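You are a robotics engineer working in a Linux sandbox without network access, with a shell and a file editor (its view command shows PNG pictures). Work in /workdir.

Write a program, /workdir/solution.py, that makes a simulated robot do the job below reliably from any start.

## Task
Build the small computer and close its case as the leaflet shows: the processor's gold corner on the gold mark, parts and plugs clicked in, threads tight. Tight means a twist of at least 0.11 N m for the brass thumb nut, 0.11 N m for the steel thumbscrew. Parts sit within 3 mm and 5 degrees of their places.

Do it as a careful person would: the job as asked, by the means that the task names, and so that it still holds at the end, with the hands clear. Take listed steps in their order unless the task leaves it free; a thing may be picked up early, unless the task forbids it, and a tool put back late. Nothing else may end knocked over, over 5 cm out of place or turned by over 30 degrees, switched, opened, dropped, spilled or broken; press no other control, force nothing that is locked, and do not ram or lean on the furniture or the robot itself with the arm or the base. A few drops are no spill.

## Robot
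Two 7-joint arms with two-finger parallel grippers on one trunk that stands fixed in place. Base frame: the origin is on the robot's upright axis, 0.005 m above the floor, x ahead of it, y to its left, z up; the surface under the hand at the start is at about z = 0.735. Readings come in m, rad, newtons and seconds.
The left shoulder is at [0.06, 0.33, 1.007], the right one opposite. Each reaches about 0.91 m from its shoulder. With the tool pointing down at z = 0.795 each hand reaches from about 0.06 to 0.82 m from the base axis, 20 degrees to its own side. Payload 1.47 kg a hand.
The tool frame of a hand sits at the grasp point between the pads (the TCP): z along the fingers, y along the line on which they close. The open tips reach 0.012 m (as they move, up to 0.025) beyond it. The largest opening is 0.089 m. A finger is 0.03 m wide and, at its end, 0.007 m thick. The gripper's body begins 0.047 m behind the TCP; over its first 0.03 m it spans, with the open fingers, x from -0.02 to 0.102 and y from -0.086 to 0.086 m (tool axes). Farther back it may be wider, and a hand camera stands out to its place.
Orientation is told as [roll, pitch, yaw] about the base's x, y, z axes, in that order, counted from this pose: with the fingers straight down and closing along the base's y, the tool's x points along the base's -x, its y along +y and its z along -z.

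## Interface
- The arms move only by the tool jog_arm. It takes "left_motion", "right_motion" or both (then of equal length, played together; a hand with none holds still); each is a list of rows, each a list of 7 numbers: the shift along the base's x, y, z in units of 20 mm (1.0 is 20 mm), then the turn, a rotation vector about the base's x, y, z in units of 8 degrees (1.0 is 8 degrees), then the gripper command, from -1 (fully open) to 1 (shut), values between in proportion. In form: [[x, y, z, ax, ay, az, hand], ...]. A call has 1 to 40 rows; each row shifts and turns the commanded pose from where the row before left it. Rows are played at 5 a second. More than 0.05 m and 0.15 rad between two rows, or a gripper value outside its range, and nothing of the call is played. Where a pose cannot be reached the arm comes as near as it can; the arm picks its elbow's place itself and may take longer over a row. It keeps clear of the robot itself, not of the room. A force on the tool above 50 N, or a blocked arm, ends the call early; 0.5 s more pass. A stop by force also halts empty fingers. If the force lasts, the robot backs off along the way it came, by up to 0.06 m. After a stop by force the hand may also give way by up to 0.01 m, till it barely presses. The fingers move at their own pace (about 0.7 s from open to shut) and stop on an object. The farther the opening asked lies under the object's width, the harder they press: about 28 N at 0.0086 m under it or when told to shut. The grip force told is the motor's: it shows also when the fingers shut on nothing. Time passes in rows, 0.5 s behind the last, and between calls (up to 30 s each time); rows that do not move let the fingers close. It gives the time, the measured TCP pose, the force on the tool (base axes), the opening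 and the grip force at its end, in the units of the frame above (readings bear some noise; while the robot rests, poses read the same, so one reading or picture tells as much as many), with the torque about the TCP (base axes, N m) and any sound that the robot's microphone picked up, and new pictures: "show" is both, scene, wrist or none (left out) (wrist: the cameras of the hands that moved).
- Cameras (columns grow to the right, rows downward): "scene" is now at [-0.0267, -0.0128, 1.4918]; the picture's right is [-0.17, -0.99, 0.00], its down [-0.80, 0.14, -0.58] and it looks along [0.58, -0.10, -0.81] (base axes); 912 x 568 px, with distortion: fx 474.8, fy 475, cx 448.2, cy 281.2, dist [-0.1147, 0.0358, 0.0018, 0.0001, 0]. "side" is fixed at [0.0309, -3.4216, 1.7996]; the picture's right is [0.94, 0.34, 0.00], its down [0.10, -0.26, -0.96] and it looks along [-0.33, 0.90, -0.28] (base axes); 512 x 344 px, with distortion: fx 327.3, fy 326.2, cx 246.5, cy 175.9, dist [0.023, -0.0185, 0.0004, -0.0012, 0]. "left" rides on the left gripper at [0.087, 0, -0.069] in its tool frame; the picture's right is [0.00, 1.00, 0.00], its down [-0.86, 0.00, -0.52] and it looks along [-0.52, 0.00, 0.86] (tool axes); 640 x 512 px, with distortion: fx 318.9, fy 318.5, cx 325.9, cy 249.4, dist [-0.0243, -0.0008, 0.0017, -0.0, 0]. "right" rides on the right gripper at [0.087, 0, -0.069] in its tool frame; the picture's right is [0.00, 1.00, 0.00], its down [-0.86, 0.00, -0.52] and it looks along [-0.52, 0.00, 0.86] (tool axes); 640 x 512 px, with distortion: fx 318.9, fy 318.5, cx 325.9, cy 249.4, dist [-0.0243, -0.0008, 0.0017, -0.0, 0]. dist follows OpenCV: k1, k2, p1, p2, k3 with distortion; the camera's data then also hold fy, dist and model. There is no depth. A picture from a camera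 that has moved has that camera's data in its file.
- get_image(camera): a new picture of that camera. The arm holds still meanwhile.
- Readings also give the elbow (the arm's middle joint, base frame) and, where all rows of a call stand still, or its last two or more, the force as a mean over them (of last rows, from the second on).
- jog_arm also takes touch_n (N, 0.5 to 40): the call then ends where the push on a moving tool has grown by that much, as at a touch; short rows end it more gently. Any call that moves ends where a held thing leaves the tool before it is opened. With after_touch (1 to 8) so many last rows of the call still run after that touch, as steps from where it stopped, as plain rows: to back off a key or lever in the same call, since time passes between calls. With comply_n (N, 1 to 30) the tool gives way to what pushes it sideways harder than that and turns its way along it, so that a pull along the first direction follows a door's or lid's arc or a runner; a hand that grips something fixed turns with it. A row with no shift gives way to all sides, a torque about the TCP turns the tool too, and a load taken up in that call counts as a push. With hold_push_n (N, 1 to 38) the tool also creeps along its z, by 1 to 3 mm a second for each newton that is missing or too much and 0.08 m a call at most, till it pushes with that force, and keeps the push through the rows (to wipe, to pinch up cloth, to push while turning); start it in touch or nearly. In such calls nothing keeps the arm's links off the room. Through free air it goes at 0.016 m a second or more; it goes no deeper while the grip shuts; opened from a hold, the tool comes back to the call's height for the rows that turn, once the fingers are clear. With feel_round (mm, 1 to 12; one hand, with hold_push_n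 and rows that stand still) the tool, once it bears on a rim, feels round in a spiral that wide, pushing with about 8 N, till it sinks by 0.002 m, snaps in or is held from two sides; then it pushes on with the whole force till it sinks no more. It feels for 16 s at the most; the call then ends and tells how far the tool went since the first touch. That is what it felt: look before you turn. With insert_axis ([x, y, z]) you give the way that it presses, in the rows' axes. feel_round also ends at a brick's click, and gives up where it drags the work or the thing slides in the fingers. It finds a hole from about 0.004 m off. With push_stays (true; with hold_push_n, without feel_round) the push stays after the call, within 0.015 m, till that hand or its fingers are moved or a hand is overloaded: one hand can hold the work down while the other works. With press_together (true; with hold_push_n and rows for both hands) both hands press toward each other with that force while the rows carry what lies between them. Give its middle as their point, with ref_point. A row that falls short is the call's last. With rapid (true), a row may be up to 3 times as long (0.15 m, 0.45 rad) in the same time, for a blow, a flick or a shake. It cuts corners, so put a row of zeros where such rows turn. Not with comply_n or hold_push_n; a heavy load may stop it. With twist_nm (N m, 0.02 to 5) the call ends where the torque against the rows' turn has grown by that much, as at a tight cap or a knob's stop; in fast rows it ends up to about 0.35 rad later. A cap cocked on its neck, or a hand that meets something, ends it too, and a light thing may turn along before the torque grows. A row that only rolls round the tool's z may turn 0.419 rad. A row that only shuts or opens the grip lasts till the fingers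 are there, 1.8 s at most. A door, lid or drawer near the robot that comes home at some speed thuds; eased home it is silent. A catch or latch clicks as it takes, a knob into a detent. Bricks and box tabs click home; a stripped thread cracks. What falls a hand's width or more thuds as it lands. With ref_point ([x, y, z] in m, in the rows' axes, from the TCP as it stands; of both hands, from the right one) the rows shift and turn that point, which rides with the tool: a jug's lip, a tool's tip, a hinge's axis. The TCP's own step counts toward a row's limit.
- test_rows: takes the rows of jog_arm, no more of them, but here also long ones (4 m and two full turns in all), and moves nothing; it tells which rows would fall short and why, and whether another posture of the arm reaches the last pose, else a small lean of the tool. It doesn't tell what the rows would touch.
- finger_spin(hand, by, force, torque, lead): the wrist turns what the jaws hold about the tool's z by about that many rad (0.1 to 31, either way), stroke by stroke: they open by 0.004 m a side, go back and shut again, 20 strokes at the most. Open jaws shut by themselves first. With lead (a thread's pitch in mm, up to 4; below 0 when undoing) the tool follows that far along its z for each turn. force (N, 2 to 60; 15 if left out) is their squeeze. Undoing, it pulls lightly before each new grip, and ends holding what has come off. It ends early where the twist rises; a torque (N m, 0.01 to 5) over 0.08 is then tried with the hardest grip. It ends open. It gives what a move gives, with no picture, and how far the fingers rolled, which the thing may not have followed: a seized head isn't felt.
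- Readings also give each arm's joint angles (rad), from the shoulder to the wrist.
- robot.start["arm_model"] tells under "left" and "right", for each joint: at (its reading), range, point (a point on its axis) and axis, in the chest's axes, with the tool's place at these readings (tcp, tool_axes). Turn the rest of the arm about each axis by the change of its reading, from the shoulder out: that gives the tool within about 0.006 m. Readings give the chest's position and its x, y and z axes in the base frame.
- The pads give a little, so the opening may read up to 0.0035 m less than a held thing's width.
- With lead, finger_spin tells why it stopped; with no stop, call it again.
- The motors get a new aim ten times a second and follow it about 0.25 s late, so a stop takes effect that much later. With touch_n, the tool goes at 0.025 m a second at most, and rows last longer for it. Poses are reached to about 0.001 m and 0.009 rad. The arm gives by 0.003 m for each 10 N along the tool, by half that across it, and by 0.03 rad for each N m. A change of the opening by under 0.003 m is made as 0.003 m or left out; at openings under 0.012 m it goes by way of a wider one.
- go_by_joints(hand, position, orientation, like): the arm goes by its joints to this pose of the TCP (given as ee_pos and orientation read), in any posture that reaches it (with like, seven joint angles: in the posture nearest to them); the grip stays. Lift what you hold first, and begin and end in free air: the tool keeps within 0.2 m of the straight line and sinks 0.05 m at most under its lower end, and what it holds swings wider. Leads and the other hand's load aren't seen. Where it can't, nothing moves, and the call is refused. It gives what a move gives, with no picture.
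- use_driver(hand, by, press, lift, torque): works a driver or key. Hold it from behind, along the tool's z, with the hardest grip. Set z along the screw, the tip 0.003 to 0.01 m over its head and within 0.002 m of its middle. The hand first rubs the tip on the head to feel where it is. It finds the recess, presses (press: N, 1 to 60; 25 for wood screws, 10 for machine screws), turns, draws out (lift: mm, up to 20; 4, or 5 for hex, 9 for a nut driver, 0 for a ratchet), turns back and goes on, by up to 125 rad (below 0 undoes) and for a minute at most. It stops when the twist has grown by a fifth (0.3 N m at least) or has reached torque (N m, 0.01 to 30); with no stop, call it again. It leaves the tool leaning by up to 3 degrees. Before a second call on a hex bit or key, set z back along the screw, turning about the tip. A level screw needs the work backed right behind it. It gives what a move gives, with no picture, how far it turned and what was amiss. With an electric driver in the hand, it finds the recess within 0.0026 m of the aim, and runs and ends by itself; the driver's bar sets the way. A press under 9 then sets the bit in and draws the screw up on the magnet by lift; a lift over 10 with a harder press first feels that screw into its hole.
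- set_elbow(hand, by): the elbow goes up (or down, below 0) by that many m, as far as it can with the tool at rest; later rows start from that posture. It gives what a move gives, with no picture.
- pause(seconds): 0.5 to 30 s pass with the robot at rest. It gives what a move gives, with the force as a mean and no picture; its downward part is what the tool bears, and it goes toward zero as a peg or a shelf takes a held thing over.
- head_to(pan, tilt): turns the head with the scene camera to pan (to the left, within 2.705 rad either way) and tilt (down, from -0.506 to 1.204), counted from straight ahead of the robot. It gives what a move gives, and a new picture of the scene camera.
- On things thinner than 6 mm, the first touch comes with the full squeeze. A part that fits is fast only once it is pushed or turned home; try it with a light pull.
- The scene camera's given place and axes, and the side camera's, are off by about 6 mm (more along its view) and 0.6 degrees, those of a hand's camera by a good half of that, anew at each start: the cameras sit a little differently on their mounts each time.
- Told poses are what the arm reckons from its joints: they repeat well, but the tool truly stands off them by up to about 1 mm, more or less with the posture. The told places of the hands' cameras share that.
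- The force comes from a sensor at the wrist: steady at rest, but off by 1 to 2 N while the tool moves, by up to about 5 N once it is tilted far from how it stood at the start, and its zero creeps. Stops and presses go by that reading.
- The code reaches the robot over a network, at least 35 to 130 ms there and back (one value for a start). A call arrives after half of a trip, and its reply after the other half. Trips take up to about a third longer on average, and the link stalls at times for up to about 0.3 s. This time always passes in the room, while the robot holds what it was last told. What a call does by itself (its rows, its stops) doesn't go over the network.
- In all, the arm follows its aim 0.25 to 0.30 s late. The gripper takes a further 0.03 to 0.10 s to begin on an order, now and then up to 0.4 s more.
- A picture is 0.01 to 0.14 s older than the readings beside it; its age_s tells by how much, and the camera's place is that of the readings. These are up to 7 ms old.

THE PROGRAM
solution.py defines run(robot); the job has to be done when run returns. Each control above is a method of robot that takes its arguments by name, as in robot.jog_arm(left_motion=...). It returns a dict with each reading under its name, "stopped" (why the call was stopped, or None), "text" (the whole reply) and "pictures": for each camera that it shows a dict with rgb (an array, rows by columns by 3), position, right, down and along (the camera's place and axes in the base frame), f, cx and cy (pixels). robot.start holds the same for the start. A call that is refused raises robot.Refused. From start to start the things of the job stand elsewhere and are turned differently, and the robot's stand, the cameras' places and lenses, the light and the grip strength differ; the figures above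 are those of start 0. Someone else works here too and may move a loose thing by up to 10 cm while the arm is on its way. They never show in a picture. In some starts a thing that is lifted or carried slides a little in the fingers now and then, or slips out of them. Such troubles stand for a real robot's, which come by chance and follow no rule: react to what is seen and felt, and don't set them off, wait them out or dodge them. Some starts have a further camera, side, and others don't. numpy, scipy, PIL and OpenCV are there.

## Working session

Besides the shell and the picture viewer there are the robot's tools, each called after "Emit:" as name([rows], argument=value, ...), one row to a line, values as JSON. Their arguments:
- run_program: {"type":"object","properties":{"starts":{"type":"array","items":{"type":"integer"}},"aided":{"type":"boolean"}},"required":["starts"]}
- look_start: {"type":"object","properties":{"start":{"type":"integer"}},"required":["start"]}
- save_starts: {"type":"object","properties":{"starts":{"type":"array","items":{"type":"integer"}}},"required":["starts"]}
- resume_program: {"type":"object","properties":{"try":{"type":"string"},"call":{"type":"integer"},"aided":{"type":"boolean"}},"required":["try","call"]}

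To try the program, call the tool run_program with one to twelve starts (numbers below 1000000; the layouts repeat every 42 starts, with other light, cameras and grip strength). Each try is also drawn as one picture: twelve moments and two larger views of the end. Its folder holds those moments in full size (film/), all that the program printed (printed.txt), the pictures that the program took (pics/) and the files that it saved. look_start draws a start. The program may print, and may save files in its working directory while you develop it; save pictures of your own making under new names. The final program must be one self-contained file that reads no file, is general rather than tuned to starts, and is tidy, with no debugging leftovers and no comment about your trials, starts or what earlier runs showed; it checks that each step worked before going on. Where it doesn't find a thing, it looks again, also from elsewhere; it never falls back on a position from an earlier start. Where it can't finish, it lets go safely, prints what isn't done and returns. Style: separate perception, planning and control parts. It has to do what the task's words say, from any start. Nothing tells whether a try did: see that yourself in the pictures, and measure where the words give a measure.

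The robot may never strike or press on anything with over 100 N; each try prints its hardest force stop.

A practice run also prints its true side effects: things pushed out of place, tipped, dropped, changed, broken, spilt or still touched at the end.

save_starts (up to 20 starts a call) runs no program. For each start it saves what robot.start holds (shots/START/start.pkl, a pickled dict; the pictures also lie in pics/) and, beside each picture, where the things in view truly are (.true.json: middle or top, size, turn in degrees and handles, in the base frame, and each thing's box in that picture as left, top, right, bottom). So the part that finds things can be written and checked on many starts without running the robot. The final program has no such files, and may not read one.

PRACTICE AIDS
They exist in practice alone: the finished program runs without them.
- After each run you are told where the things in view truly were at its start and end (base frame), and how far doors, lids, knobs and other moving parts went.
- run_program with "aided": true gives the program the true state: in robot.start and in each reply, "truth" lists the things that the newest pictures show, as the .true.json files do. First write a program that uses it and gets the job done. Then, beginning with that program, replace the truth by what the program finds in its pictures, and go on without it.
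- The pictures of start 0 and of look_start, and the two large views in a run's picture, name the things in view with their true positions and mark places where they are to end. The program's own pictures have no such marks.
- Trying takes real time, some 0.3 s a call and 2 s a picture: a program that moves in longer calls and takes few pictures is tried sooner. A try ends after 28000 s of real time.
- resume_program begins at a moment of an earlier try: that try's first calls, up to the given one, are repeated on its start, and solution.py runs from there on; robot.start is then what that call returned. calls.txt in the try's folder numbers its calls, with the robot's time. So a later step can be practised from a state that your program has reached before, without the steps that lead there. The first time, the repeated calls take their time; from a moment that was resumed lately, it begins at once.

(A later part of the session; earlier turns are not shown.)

```bash
cd /workdir && cat src/s_skills.py src/t_job.py dev/exp.py
```

```text
LEEWAY = 1.8 * MM  # how well the height of a held part is known
TIGHT = 0.16       # N m


class Builder:
    """The skills of the two hands. Each one checks its result and raises Failed if that is amiss."""

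    def __init__(self, robot):
        readings = dict(robot.start)
        self.hands = [Hand(robot, side, readings) for side in ("left", "right")]
        self.scene = Scene(parts_in_order())
        self.planner = Planner(self.scene, self.hands)

    def look(self, hand):
        return hand.look(self.planner.partner(hand))

    def look_at_case(self, *hands):
        """A view by each hand, with the arms' errors taken out by the look of the case."""
        views = [self.look(hand) for hand in hands]
        for hand, view, change in zip(hands, views, self.scene.anchor(views)):
            hand.correct(change)
            view.correct(change)
        return views

    def rise(self, hand):
        """Lifts a hand straight up until it is clear of everything."""
        clear = self.planner.reach(hand).above(hand.aim)
        if gap(clear, hand.aim)[0] > 0:
            hand.glide(clear, rest=0)

    def go(self, hand, *poses):
        """Brings a hand to the first pose from above, in a posture that suits the later ones too."""
        self.rise(hand)
        route, partner = self.planner.route(hand, poses), self.planner.partner(hand)
        if route is None and not partner.part and not self.is_parked(partner):
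            self.park(partner)
            route = self.planner.route(hand, poses)
        if route is None:
            raise Failed(f"the {hand.side} arm has no free way")
        hand.swing(*route)
        if gap(hand.aim, poses[0])[0] > 0.003:
            hand.glide(poses[0])

    def carry(self, hand, goal, then):
        """Takes the held part to a goal, from where the tool will go on through other poses."""
        way = self.planner.carrying(hand.part, hand.part.T, goal)
        if not way:
            return self.go(hand, goal @ hand.grip.T, *then)
        self.park(self.planner.partner(hand))
        hand.glide(*(T @ hand.grip.T for T in way), pace=0.08, **({} if hand.part.meeting is None else {"touch_n": 7}))

    def is_parked(self, hand):
        return gap(hand.T, self.planner.parking(hand))[0] < 0.03

    def park(self, hand):
        if not self.is_parked(hand):
            self.rise(hand)
            hand.swing(*self.planner.route(hand, [self.planner.parking(hand)]) or ())

    def view_from(self, hand, target, sights):
        """A view from the first of some sights that the hand gets to, in a list that is empty if it gets to none."""
        self.rise(hand)
        route = self.planner.route_to_see(hand, target, sights)
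        hand.swing(*route)
        return [self.look(hand)] if route else []

    def view_from_above(self, hand, target, distance):
        sights = [(bearing(180, tilt), distance + further, [bearing(side)])
                  for further in (0, 0.06) for tilt in (0, 15, 30) for side in (0, -50, 50)]
        return self.view_from(hand, target, sights)

    def view_bench(self, hand, distance=0.45):
        """Views of the hand's half of the bench."""
        self.park(self.planner.partner(hand))
        self.rise(hand)
        hand.set_opening(0)
        inner, outer = (0.1, 0.4) if hand.side == "left" else (-0.16, -0.42)
        return [view for x, y in ((-0.17, outer), (0.14, outer), (0.19, inner), (-0.17, inner))
                for view in self.view_from_above(hand, apply(self.scene.case.T, (x, y, 0)), distance)]

    def view_case(self, hand):
        """Views of the case from all sides."""
        yaw, side, views = yaw_of(self.scene.case.T) / DEG, 1 if hand.side == "left" else -1, []
        for azimuth, tilt, toward in ((180, 30, 60), (90, 30, 0), (0, 15, 0), (-90, 15, -90), (150, 30, -135)):
            sights = [(bearing(yaw + side * azimuth, tilt * share), distance, [bearing(yaw + side * toward * share)])
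                      for share in (1, 0.6) for distance in (0.27, 0.31, 0.35, 0.39)]
            views += self.view_from(hand, apply(self.scene.case.T, (0, 0.02, 0.02)), sights)
        return views

    def survey(self):
        """Finds the case, calibrates both cameras on it and finds everything else."""
        left, scene = self.hands[0], self.scene
        self.park(self.hands[1])
        left.set_opening(0)
        if not any(scene.find_case(self.view_from_above(left, np.array((x, y, BENCH_HEIGHT)), 0.45))
                   for x, y in ((0.52, 0.05), (0.6, -0.05), (0.42, 0), (0.55, 0.15))):
            raise Failed("the case was not found")
        bench_views, case_views = [], []
        for hand in self.hands:
            bench_views += self.view_bench(hand)
            case_views += self.view_case(hand)
        if not scene.calibrate(case_views + bench_views):
            raise Failed("the cameras could not be calibrated")
        views = bench_views + case_views
        if not scene.find_fixtures(views):
            views += [view for hand in self.hands for view in self.view_bench(hand, 0.55)]
            if not scene.find_fixtures(views):
                raise Failed("the hood or a holder was not found")
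        for part in sorted(scene.parts, key=lambda part: -np.prod(part.bounds.half)):
            if part.T is None:
                scene.find_loose(part, views)

    def view_round(self, point, distance):
        """Views from above on either side of a point, by the nearer hand."""
        hand = self.hands[int(point[1] < 0)]
        self.park(self.planner.partner(hand))
        self.rise(hand)
        hand.set_opening(0)
        return [view for y in (-0.2, 0.2) for view in self.view_from_above(hand, point + distance * np.array((-0.1, y, 0)), distance)]

    def search(self, part):
        """Looks for a part that is not where it was thought to be: round that place, then all over the bench."""
        scene, holder = self.scene, self.scene.holder_of(part)
        if part.T is not None:
            views = self.view_round(np.r_[apply(part.T, part.middle)[:2], scene.level], 0.33 + part.size)
            if part is scene.hood or holder not in (None, scene.case):
                if scene.find_near(holder or part, [(holder or part).T], 90, views) and scene.follow_resting(part, views):
                    part.astray = False
                    return
            if scene.find_loose(part, views):
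                return
        if not scene.find_loose(part, [view for hand in self.hands for view in self.view_bench(hand, 0.38)]):
            raise Failed("it was not found")

    def grasp(self, stance, part):
        """Goes in along the fingers, shuts them and checks that they hold the part."""
        hand, T = stance.hand, stance.tool(part.T)
        hand.glide(stance.tool(part.T, 0.035), rest=0)
        if hand.touch((T - hand.aim)[:3, 3], 6, 0.02) and gap(hand.T, T)[0] > 0.003:
            hand.glide(stance.tool(part.T, APPROACH))
            self.planner.failures.append((hand, T))
            raise Failed("the fingers met something")
        hand.set_opening(0)
        if not max(-0.004, MM - stance.grip.width) < hand.width - stance.grip.width < 0.002:
            hand.set_opening(stance.opening)
            hand.glide(stance.tool(part.T, APPROACH))
            self.planner.failures.append((hand, T))
            raise Failed("the fingers missed it")
        centred = twist_between(T, hand.T) * (1, 0, 1, 0, 1, 0)
        part.home, hand.part, hand.grip = None, part, Grip(twisted(stance.grip.T, centred), stance.grip.width)

    def pick(self, part, costs):
        """Picks a part up after a close look; tells the hand that holds it."""
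        for _ in range(4):
            if part.T is None or part.astray:
                self.search(part)
            stance, planned = self.planner.picking(part, costs), part.T
            if stance is None:
                part.astray = True
                raise Failed("the fingers have no room to take it")
            hand, T = stance.hand, stance.tool(part.T)
            log("  pick", hand.side, [*part.grips, *part.spare_grips, stance.grip].index(stance.grip), "cost %.2f width %.1f open %.1f" % (stance.cost, stance.grip.width * 1e3, stance.opening * 1e3), pp(T))  #DEV
            self.rise(hand)
            hand.set_opening(stance.opening)
            self.go(hand, backward(T, APPROACH), T, *stance.later)
            part.astray = not self.scene.follow_resting(part, [self.look(hand)])
            if not part.astray and np.all(np.less(gap(planned, part.T), (0.004, 0.15))):
                self.grasp(stance, part)
                hand.glide(shift(z=0.01 if stance.later else 0.03) @ hand.aim, pace=0.05)
                return hand
        raise Failed("it could not be told where it lies")

    def set_aside(self, hand):
        """Lays the held part down in a free place on the bench."""
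        self.rise(hand)
        T = self.planner.free_place(hand)
        if T is None:
            raise Failed("there is no free place for it")
        log("  set aside", pp(T))  #DEV
        self.go(hand, shift(z=0.015) @ T, T)
        hand.touch(-Z * 0.025, 2.5, 0.008)
        hand.let_go(min(hand.grip.width + 0.01, WIDEST))
        hand.glide(backward(hand.aim, APPROACH), pace=0.05)

    def see_held(self, hand, views):
        """Finds how the part sits in the fingers."""
        if not self.scene.follow(hand.part, views, (1, 0.4, 1), (0.5, 2, 0.5), hand.T @ shift(z=0.015)):
            raise Failed("it is not in the fingers")
        hand.grip = Grip(inverse(hand.part.T) @ hand.T, hand.grip.width)

    def hand_over(self, giver, costs):
        """Passes the held part to the other hand, or sets it aside if that cannot take it."""
        part, taker = giver.part, self.planner.partner(giver)
        self.see_held(giver, [self.look(giver)])
        takings = sorted(self.planner.takings(part, giver, giver.grip, costs), key=lambda taking: taking.cost)[:6]
        meetings = [(*self.planner.meeting(giver, taking), taking) for taking in takings]
        meeting, cost, taking = min(meetings, key=lambda option: option[1] + option[2].cost, default=(None, np.inf, None))
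        if not np.isfinite(cost):
            return self.set_aside(giver)
        log("  hand over", (*part.grips, *part.spare_grips).index(taking.grip), "cost %.2f + %.2f" % (taking.cost, cost), pp(meeting @ giver.grip.T), pp(taking.tool(meeting)))  #DEV
        self.carry(giver, meeting, [meeting @ giver.grip.backed(APPROACH)])
        self.rise(taker)
        taker.set_opening(taking.opening)
        later = self.planner.carrying(part, part.T, self.scene.case.T @ part.seat)
        self.go(taker, taking.tool(part.T, 0.035) @ shift(z=-0.075), *map(taking.tool, [part.T, *later]))
        taker.glide(taking.tool(part.T, 0.035))
        if not self.scene.follow(part, [self.look(taker)], 1.2, 1.5):
            raise Failed("it was not seen between the hands")
        self.grasp(taking, part)
        giver.let_go(min(giver.grip.width + GIVING_SLACK, WIDEST))
        giver.glide(giver.aim @ shift(z=-2 * APPROACH))

    def line_up(self, hand, place):
        """Brings the held part close over its place in the case, as both cameras see it."""
        part, watcher = hand.part, self.planner.partner(hand)
        self.rise(watcher)
        watcher.set_opening(0)
        watcher.swing(*self.planner.route_to_watch(hand))
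        for _ in range(3):
            self.see_held(hand, self.look_at_case(hand, watcher))
            error = twist_between(self.scene.case.T @ place, part.T)
            log("  over seat", tw(self.scene.case.T @ place, part.T))  #DEV
            if np.hypot(*error[:2]) < 0.003 and np.linalg.norm(error[3:5]) < 3 * DEG:
                break
            hand.glide(shift(z=part.depth + HOVER) @ self.scene.case.T @ place @ hand.grip.T)
        hand.glide(shift(z=part.depth + 0.002) @ self.scene.case.T @ place @ hand.grip.T, pace=0.02, rest=2)

    def lower(self, hand, seat):
        """Lowers the held part until it rests in its seat, wiggling it in ever wider circles where it sticks."""
        part, home, radii, free = hand.part, seat @ hand.grip.T, [2.6 * MM, 1.8 * MM, 1.2 * MM, 0.6 * MM], True
        while radii:
            if free:
                hand.touch(Z * ((home - hand.T)[2, 3] - 0.003), 3, 0.006 + part.depth / 20)
            before = (hand.T - home)[2, 3]
            log("  down?", tw(seat, part.T))  #DEV
            if before < part.rest + LEEWAY and before < part.depth - LEEWAY:
                return
            hand.wiggle(shift(z=before) @ home, radii[-1])
            free = (hand.T - home)[2, 3] < before - 0.8 * MM
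            log("  wiggled", radii[-1] * 1e3, tw(seat, part.T))  #DEV
            if free:
                home[:2, 3] = hand.T[:2, 3]
            else:
                radii.pop()
            hand.jog([shift(z=(hand.T - home)[2, 3]) @ home])
            if (hand.T - home)[2, 3] < part.rest + LEEWAY:
                return
        hand.glide(shift(z=part.depth + HOVER) @ home, pace=0.03)
        raise Failed("it did not go into its seat")

    def click_in(self, hand, zero):
        """Presses down, harder step by step, until there is a click or the fingers slide."""
        start = hand.T[2, 3]
        for force in (8, 15, 21, 26, 30, 34, 38, 42):
            if hand.clicked or hand.T[2, 3] < start - 0.005:
                break
            force = hand.bear_down(force, zero)
        log("  clicked", hand.clicked, "%.1f N, sank %.1f" % (force, (start - hand.T[2, 3]) * 1e3))  #DEV
        hand.ease()

    def press_home(self, part):
        """Clicks in a part that rests in its seat, with the finger tips on its top; tells whether it clicked."""
        stance = self.planner.pressing(part)
        if stance is None:
            return False
        hand, T = stance.hand, stance.tool(self.scene.case.T @ part.seat)
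        self.rise(hand)
        hand.set_opening(stance.grip.width)
        self.go(hand, shift(z=0.012) @ T, T)
        zero, hand.clicked = hand.force, False
        hand.touch(-Z * 0.015, 3, 0.01)
        log("  top at", tw(T, hand.T))  #DEV
        if (hand.T - T)[2, 3] < part.rest + 2 * LEEWAY:
            self.click_in(hand, zero)
        hand.glide(shift(z=0.03) @ hand.aim, pace=0.05)
        return hand.clicked

    def screw_down(self, hand, seat):
        """Starts the thread, takes a new grip on its axis and turns; tells whether it ended tight and down in its seat."""
        part, start = hand.part, hand.part.T
        self.park(self.planner.partner(hand))
        hand.jog([hand.loaded(start @ turn(-Z * angle) @ hand.grip.T, 3 * Z) for angle in np.linspace(0, FIRST_TURN, 15)])
        hand.ease()
        log("  started", tw(seat, part.T))  #DEV
        axis = facing(seat[:3, 2], -hand.T[:3, 0], apply(seat, twist_between(seat, part.T)[2] * Z))
        centred = min((axis @ grip.T for grip in part.grips[:2]), key=lambda T: gap(T, hand.T)[1])
        log("  centre by", tw(hand.T, centred))  #DEV
        hand.let_go(hand.grip.width + 0.008)
        hand.glide(centred, pace=0.02)
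        stopped = next(filter(None, (hand.spin(31, lead=part.pitch, torque=TIGHT)["stopped"] for _ in range(5))), "")
        top = apply(seat, part.shape.corners())[:, 2].max() + tip_reach(0)
        hand.glide(shift(z=top + 0.009 - hand.aim[2, 3]) @ hand.aim, pace=0.05)
        hand.set_opening(0)
        hand.touch(-Z * 0.014, 2.5, 0.008)
        excess = hand.T[2, 3] - top
        log("  top at %.1f" % (excess * 1e3))  #DEV
        return "torque asked" in stopped and abs(excess) < 0.0025

    def put_in(self, stance):
        """Sets the held part into its seat, fastens it there and checks that."""
        hand, part, scene = stance.hand, stance.hand.part, self.scene
        place = part.seat @ stance.twin
        log("  seat", "cost %.2f open %.1f" % (stance.cost, stance.opening * 1e3), pp(scene.case.T @ place @ hand.grip.T))  #DEV
        self.carry(hand, shift(z=part.depth + HOVER) @ scene.case.T @ place, [stance.tool(scene.case.T @ part.seat), *stance.later])
        self.line_up(hand, place)
        seat, zero, hand.clicked = scene.case.T @ place, hand.force, False
        self.lower(hand, seat)
        if part.pitch:
            part.seated = self.screw_down(hand, seat)
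        else:
            if part.clicks:
                self.click_in(hand, zero)
            log("  FELT", part.name, pp(inverse(scene.case.T @ part.seat) @ part.T @ inverse(stance.twin)))  #DEV
            hand.let_go(stance.opening)
        hand.glide(shift(z=0.04) @ hand.aim, pace=0.05)
        views = self.look_at_case(*(each for each in self.hands if not self.is_parked(each)))
        part.T = scene.case.T @ place
        seen = scene.follow(part, views, 1, 1)
        log("  RESULT", part.name, pp(inverse(scene.case.T @ part.seat) @ part.T @ inverse(stance.twin)))  #DEV
        self.park(self.planner.partner(hand))
        if part.clicks:
            part.seated = hand.clicked or self.press_home(part)
        elif not part.pitch:
            part.seated = seen and np.all(np.less(gap(scene.case.T @ place, part.T), (0.0022, 3 * DEG)))
        if not part.seated:
            raise Failed("it is not fast in its seat")
        part.home, part.T = ("case", place), scene.case.T @ place

    def install(self, part):
        """Takes a part, from where it lies or from the hand that has it, to its seat."""
        costs = self.planner.costs_to_seat(part)
        for _ in range(5):
            hand = next((hand for hand in self.hands if hand.part), None) or self.pick(part, costs)
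            stance = self.planner.seating(part, hand, hand.grip)
            if stance:
                return self.put_in(stance)
            self.hand_over(hand, costs)
        raise Failed("no grip was found that can seat it")
ATTEMPTS = 6


def persist(skill, *arguments):
    """Tries a skill until it works; tells the last reason if it never does."""
    for _ in range(ATTEMPTS):
        try:
            skill(*arguments)
            return None
        except Failed as failure:
            reason = str(failure)
            log("FAILED", reason)  #DEV
    return reason
ONLY=[]; ATTEMPTS=3
def run(robot):
    B=Builder(robot)
    B.survey()
    pickle.dump(({h.side:h.mount for h in B.hands},B.scene.case.T),open('cal.pkl','wb')); pickle.dump([t.T for t in B.scene.things],open('found.pkl','wb'))
    pickle.dump({k:v for k,v in robot.start.items() if k!='pictures'},open('start.pkl','wb'))
    log('survey cpu',time.process_time())
    for part in B.scene.parts:
        if ONLY and not any(o in part.name for o in ONLY): continue
        TAG[0]=part.name.replace(' ','-'); log('PART',part.name,'cpu %.0f'%time.process_time())
        try: e=persist(B.install,part)
        except Exception as x: e=repr(x)[:80]; log('FAILED',traceback.format_exc())
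        if e:
            print('FAILED',part.name,e)
            for h in B.hands:
                if h.part: B.look(h); h.let_go(h.width+0.01); h.jog([shift(z=0.05)@h.aim]); part.T=None
```

```bash
cd /workdir && cat src/r_hand.py src/c2_parts.py
```

```text
# ======================================================================================
# Control: the hands, and the skills built from their moves
# ======================================================================================

TOOL_DOWN = pose(np.diag([-1.0, 1.0, -1.0]))


class Failed(Exception):
    """A step did not work out."""


class Hand:
    """One arm with its gripper and camera. Both hands share the robot's latest readings."""

    def __init__(self, robot, side, readings):
        self.robot, self.side, self.readings = robot, side, readings
        chest = pose(Rotation.from_matrix(np.array(readings["chest axes"]).T).as_matrix(), readings["chest position"])
        self.kinematics = Kinematics(robot.start["arm_model"][side], chest)
        self.mount, self.error = np.eye(4), np.eye(4)
        self.aim, self.opening = self.T, self.width
        self.part = self.grip = None
        self.clicked = False

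    def _reading(self, name):
        return np.array(self.readings[f"{self.side}_{name}"], float)

    @property
    def T(self):
        told = pose(Rotation.from_euler("xyz", self._reading("orientation")).as_matrix(), self._reading("ee_pos"))
        return self.error @ told @ TOOL_DOWN

    @property
    def joints(self):
        return self._reading("joint angles")

    @property
    def force(self):
        return self._reading("force")

    @property
    def width(self):
        return float(np.clip(self._reading("width"), 0, WIDEST))

    @property
    def load(self):
        """The box round the held part, in the tool's frame."""
        return self.part.bounds.at(inverse(self.grip.T)) if self.part else None

    @property
    def placed(self):
        return gripper_shape(self.width + bool(self.part) * MM).at(self.T)

    def correct(self, change):
        """Takes in by how much the tool truly stands off its reading; that holds until the arm swings elsewhere."""
        self.error, self.aim = rigid(change @ self.error), rigid(change @ self.aim)
        if self.part:
            self.part.T = self.T @ inverse(self.grip.T)

    def _call(self, control, aim=None, **arguments):
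        """Runs a control. The robot goes on from `aim`, or from where the tool is if the call ended early."""
        try:
            reply = getattr(self.robot, control)(**arguments)
        except self.robot.Refused as refusal:
            log("REFUSED", self.side, control, self.joints, {k: np.array(v) for k, v in arguments.items()}, self.readings["left_joint angles"], self.readings["right_joint angles"])  #DEV
            raise Failed(f"the robot refused a move: {refusal}") from refusal
        self.readings.update(reply)
        reply["short"] = bool(reply["stopped"]) or any("out of reach" in name for name in reply)
        self.aim = self.T if aim is None or reply["short"] else aim
        if self.part:
            self.part.T = self.T @ inverse(self.grip.T)
        heard = str(reply.get("heard"))
        self.clicked = heard.rfind("snap") > heard.rfind("pop") or self.clicked and "pop" not in heard
        log_call(self, control, aim, arguments, reply)  #DEV
        if self.part and self.width < max(0.5 * MM, self.grip.width - 6 * MM):
            self.part.astray, self.part = True, None
            raise Failed("it slipped out of the fingers")
        return reply

    def jog(self, targets, pace=0.2, rest=1, **options):
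        """Moves straight through the poses at a pace in m/s, then rests for some rows."""
        grip, rows, before = float(np.clip(1 - self.opening / (WIDEST / 2), -1, 1)), [], self.aim
        for T in targets:
            step = step_between(before, T)
            count = int(np.ceil(max(np.linalg.norm(step[:3]) / (0.2 * pace), np.linalg.norm(step[3:]) / 0.12, 1e-6)))
            rows += [[*(step / count / np.repeat((0.02, 8 * DEG), 3)).tolist(), grip]] * count
            before = T
        rows += [[0.0] * 6 + [grip]] * rest
        for first in range(0, len(rows), 40):
            reply = self._call("jog_arm", before, **{f"{self.side}_motion": rows[first:first + 40]}, **options)
            if reply["short"]:
                break
        return reply

    def glide(self, *targets, **options):
        """Moves straight through free air."""
        if self.jog(targets, **options)["short"]:
            raise Failed(f"the {self.side} hand was stopped on its way")

    def swing(self, *route):
        """Goes through postures by the joints; where the robot finds no way for that, the tool is led along the same path."""
        for joints in route:
            self.correct(inverse(self.error))
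            path = self.kinematics.forward(np.linspace(self.joints, joints, 13))[0]
            orientation = Rotation.from_matrix((path[-1] @ TOOL_DOWN)[:3, :3]).as_euler("xyz")
            try:
                reply = self._call("go_by_joints", path[-1], hand=self.side, position=path[-1, :3, 3].tolist(),
                                   orientation=orientation.tolist(), like=joints.tolist())
            except Failed:
                reply = self.jog(path[1:], pace=0.1)
            if reply["short"]:
                raise Failed(f"the {self.side} arm was stopped on its way")

    def touch(self, step, force, pace):
        """Goes on by a step, up to a touch; tells whether there was one."""
        return self.jog([shift(*step) @ self.aim], pace, touch_n=force)["short"]

    def loaded(self, T, force):
        """The aim at which the springy arm stands at a pose with that much more force on the tool."""
        return stepped(T, -self.kinematics.give(self.joints) @ force)

    def wiggle(self, T, radius):
        """Circles round a pose, out to a radius and back, while pressing down lightly."""
        ways = [min(1, 3 * share, 3 - 3 * share) * bearing(1080 * share) for share in np.linspace(0, 1, 25)]
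        self.jog([self.loaded(shift(*radius * way) @ T, 3.5 * Z - 1.5 * way) for way in ways], rest=2)

    def bear_down(self, force, zero):
        """Presses straight down with about that force; tells the force that it came to."""
        self.jog([self.loaded(self.aim, force * Z + zero - self.force)], pace=0.02, rest=2)
        return self.force[2] - zero[2]

    def ease(self):
        """Takes all force off without moving."""
        self.jog([self.T], pace=0.04, rest=2)

    def spin(self, angle, **options):
        reply = self._call("finger_spin", hand=self.side, by=angle, **options)
        self.opening = self.width
        return reply

    def set_opening(self, opening):
        if abs(opening - self.opening) > MM:
            self.opening = opening
            self.jog([])

    def let_go(self, opening):
        self.part = None
        self.set_opening(opening)

    def look(self, partner):
        picture = self.robot.get_image(camera=self.side)["pictures"][self.side]
        view = View(picture, self.mount, Shape.join([self.placed, partner.placed]))
        view.told = self.error @ view.told
        save_view(view, self)  #DEV
        return view
@dataclass(eq=False)
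class Grip:
    """A pose of the tool in a part's frame, the part's width between the pads, and the side that the tool slants in from."""
    T: np.ndarray
    width: float
    cost: float = 0.0
    slant: tuple = (0, 0, 0)

    def backed(self, distance):
        return shift(*distance * unit(self.slant - self.T[:3, 2])) @ self.T


@dataclass(eq=False)
class Thing:
    name: str
    shape: Shape
    tilts: tuple = ((0, 0),)
    T: np.ndarray = None

    def __post_init__(self):
        self.bounds = self.shape.bounds()
        self.middle, self.size = self.bounds.centre[0], self.bounds.radius[0]

    @property
    def placed(self):
        return self.shape.at(self.T)

    def rests(self):
        """The poses in which it lies on a level: tipped about x, then y, by each pair of degrees in `tilts`."""
        poses = [turn(Y * about_y * DEG) @ turn(X * about_x * DEG) for about_x, about_y in self.tilts]
        return [shift(z=-self.shape.at(T).corners()[:, 2].min()) @ T for T in poses]


@dataclass(eq=False)
class Part(Thing):
    seat: np.ndarray = None      # where it belongs, in the case's frame
    depth: float = 0.0           # how far above its seat it meets the rim
    drop: float = 0.0            # how far above its seat the fingers may have to let it go
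    rest: float = 0.0            # how far above its seat it rests until it is clicked in or screwed down
    pitch: float = 0.0           # of its thread, in mm
    twins: tuple = (np.eye(4),)  # the turns that leave it looking the same
    grips: tuple = ()            # grips that can seat it
    spare_grips: tuple = ()      # grips that can only lift it
    presses: tuple = ()          # ways of setting the finger tips on its top
    home: tuple = None           # the name of the thing that holds it, and its pose there
    meeting: np.ndarray = None   # for a plug on its lead: where it changes hands, in the case's frame
    astray: bool = False         # whether it has left the place where it was last seen
    seated: bool = False

    @property
    def clicks(self):
        return self.rest > 0 and not self.pitch


def pinch(tips, along, closing, width, cost=0.0, slant=(0, 0, 0)):
    """The two grips, one for each side of the camera, that put the finger tips at a point (mm)."""
    tcp = np.array(tips) * MM - along * tip_reach(width * MM)
    return [Grip(facing(along, side * np.cross(closing, along), tcp), width * MM, cost, slant) for side in (1, -1)]


def top_pinch(height, closing, width, cost=0.0):
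    """Grips from straight above, and leaning ones that let the arm reach further."""
    ways = [(-Z, 0)] + [(unit(side * np.cross(closing, Z) - Z), 0.4) for side in (-0.4, 0.4)]
    return [grip for along, more in ways for grip in pinch((height + 8 + 3 * more) * Z + 8 * along, along, closing, width, cost + more)]


def turns(count, axis=Z, height=0):
    return [shift_mm(z=height) @ turn(axis * 2 * np.pi * k / count) @ shift_mm(z=-height) for k in range(count)]


def parts_in_order():
    """The parts in the order of the leaflet."""
    upright, overturned, on_sides = (0, 0), (180, 0), ((90, 0), (-90, 0))
    processor = Part("processor", PROCESSOR, (upright, overturned), seat=shift_mm(-2.8, 54, 21.7), depth=3.2 * MM, drop=1.6 * MM,
                     grips=pinch((0, 0, 2.0), -Z, Y, 38) + pinch((0, 0, 2.0), -Z, X, 38), home=("tray", shift_mm(z=16)))
    cooler = Part("cooler", COOLER, (upright, overturned, (90, 0)), seat=shift_mm(-3, 53.8, 27), depth=12.2 * MM, twins=turns(2),
                  grips=top_pinch(24, Y, 58) + pinch((0, 0, 24), -Z, X, 58, 0.3))
    nuts = [Part(f"{name} thumb nut", NUT, ((0, 82.7), overturned), seat=shift_mm(x, y, 29.7), depth=10.9 * MM, rest=5 * MM, pitch=0.7,
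                 twins=turns(12), grips=pinch((0, 0, 39.5), -Z, Y, 18),
                 spare_grips=pinch((3, 0, 18), X, Y, 8) + pinch((2.5, 0, 2), bearing(0, 97.3), Y, 8, 0.3) + pinch((5, 0, 52), X, Y, 18, 0.3))
            for name, (x, y) in zip(("rear", "front"), STUD_PLACES)]
    cell = Part("clock cell", CELL, ((0, 90),), seat=shift_mm(-84.3, 77, 16.5), depth=7.2 * MM, rest=1.5 * MM, twins=turns(2),
                grips=pinch((0, 0, 11.5), -Z, X, 3.2), presses=pinch((0, 0, 20), -Z, Y, 0), home=("tray", shift_mm(0, -57, 4)))
    sink = Part("heat sink", HEAT_SINK, (upright, overturned, (90, 0), (0, 90)), seat=shift_mm(-60, 130, 17), depth=3.3 * MM, rest=1.5 * MM,
                twins=turns(2), grips=pinch((0, 0, 8), -Z, Y, 32) + pinch((0, 0, 8), -Z, X, 32, 0.1), presses=pinch((0, 0, 19.7), -Z, X, 0))
    memory = [Part(f"{name} memory module", MEMORY, on_sides, seat=shift_mm(-3, y, 16), depth=17.5 * MM, rest=1.5 * MM,
                   grips=top_pinch(19, Y, 6.8), presses=pinch((0, 0, 34), -Z, X, 0) + pinch((0, 0, 34), -Z, Y, 0),
                   home=("card holder", shift_mm(0, place, 4.5)))
              for name, y, place in (("left", 2, 25), ("right", -22, 63))]
    cards = [Part(name, shape, on_sides, seat=shift_mm(62, y, 16), depth=8.3 * MM, rest=1.5 * MM, grips=pinch((-2, 0, 48), -Z, Y, 1.6),
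                  presses=pinch((-2, 0, 64.3), -Z, X, 0), home=("card holder", shift_mm(0, place, 4.5)))
             for name, shape, y, place in (("sound card", SOUND_CARD, 111, -60), ("network card", NETWORK_CARD, 151, -14))]
    fan = Part("case fan", FAN, ((0, -90), (0, 90), upright), seat=shift_mm(99, 28, 48), depth=26 * MM, rest=1.5 * MM, twins=turns(4, X, 30),
               grips=pinch((-13, 0, 45), -bearing(180, 5), Y, 60), spare_grips=pinch((-2, 0, 24), -X, Y, 60) + pinch((2, 0, 24), X, Y, 60),
               presses=pinch((-4, 0, 60), -Z, Y, 0) + pinch((-3, 0, 61), -bearing(180, 10), X, 0))
    plugs = [Part(name, shape, seat=shift_mm(x, -49, 16.5), depth=6.9 * MM, rest=1.5 * MM, grips=grips, spare_grips=spare_grips,
                  presses=pinch((0, 0, 29.3), -Z, X, 9), home=("case", shift_mm(place, -159, height) @ turn(X * -90 * DEG)),
                  meeting=shift_mm(0.85 * x - 3, -115, 67) @ turn(X * -55 * DEG))
             for name, shape, x, place, height, grips, spare_grips in (
                 ("data plug", DATA_PLUG, -60, 6.5, 49.3, pinch((-7, 0, 18), -Z, Y, 8, slant=-0.7 * X), pinch((0, 2.2, 0), Y, X, 15.7)),
                 ("power plug", POWER_PLUG, 22, 57, 50.7, pinch((-4, 0, 14), -Z, Y, 10.6, slant=-0.7 * X), pinch((31, 3.3, 14.6), Y, Z, 29.3)))]
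    disks = [Part(f"{name} disk", DISK, ((0, 90),), seat=shift_mm(x, y, 6), depth=42 * MM, rest=1.5 * MM, twins=turns(2),
                  grips=top_pinch(78, X, 7), presses=pinch((0, 0, 100), -Z, Y, 0), home=("disk holder", shift_mm(place, 0, 5)))
             for name, (x, y), place in zip(("rear", "middle", "front"), BAY_PLACES, (-40, 0, 40))]
    hood = Part("hood", HOOD, seat=shift_mm(0, 0.5, 5), depth=118 * MM, grips=pinch((-10, 0, 128), -Z, X, 17.4))
    screws = [Part(f"{name} thumbscrew", SCREW, ((0, 90), (0, 59), overturned), seat=shift_mm(x, y, 115), depth=8.3 * MM, rest=4.5 * MM,
                   pitch=0.8, twins=turns(12),
                   grips=[grip for z, cost in ((13.5, 0), (17.3, 0.2), (18.5, 0.8)) for grip in pinch((0, 0, z), -Z, Y, 18, cost)],
                   spare_grips=pinch((6, 0, 0.3), X, Y, 18) + pinch((4, 0, 26), X, Y, 18) + pinch((0, 0, 7), Z, Y, 3.5)
                   + pinch((4, 0, -8.7), X, Y, 3.5) + pinch((10, 0, 20), bearing(0, 121), Y, 18))
              for name, (x, y) in zip(("left", "right"), SCREW_PLACES)]
    return [processor, cooler, *nuts, cell, sink, *memory, *cards, fan, *plugs, *disks, hood, *screws]
```

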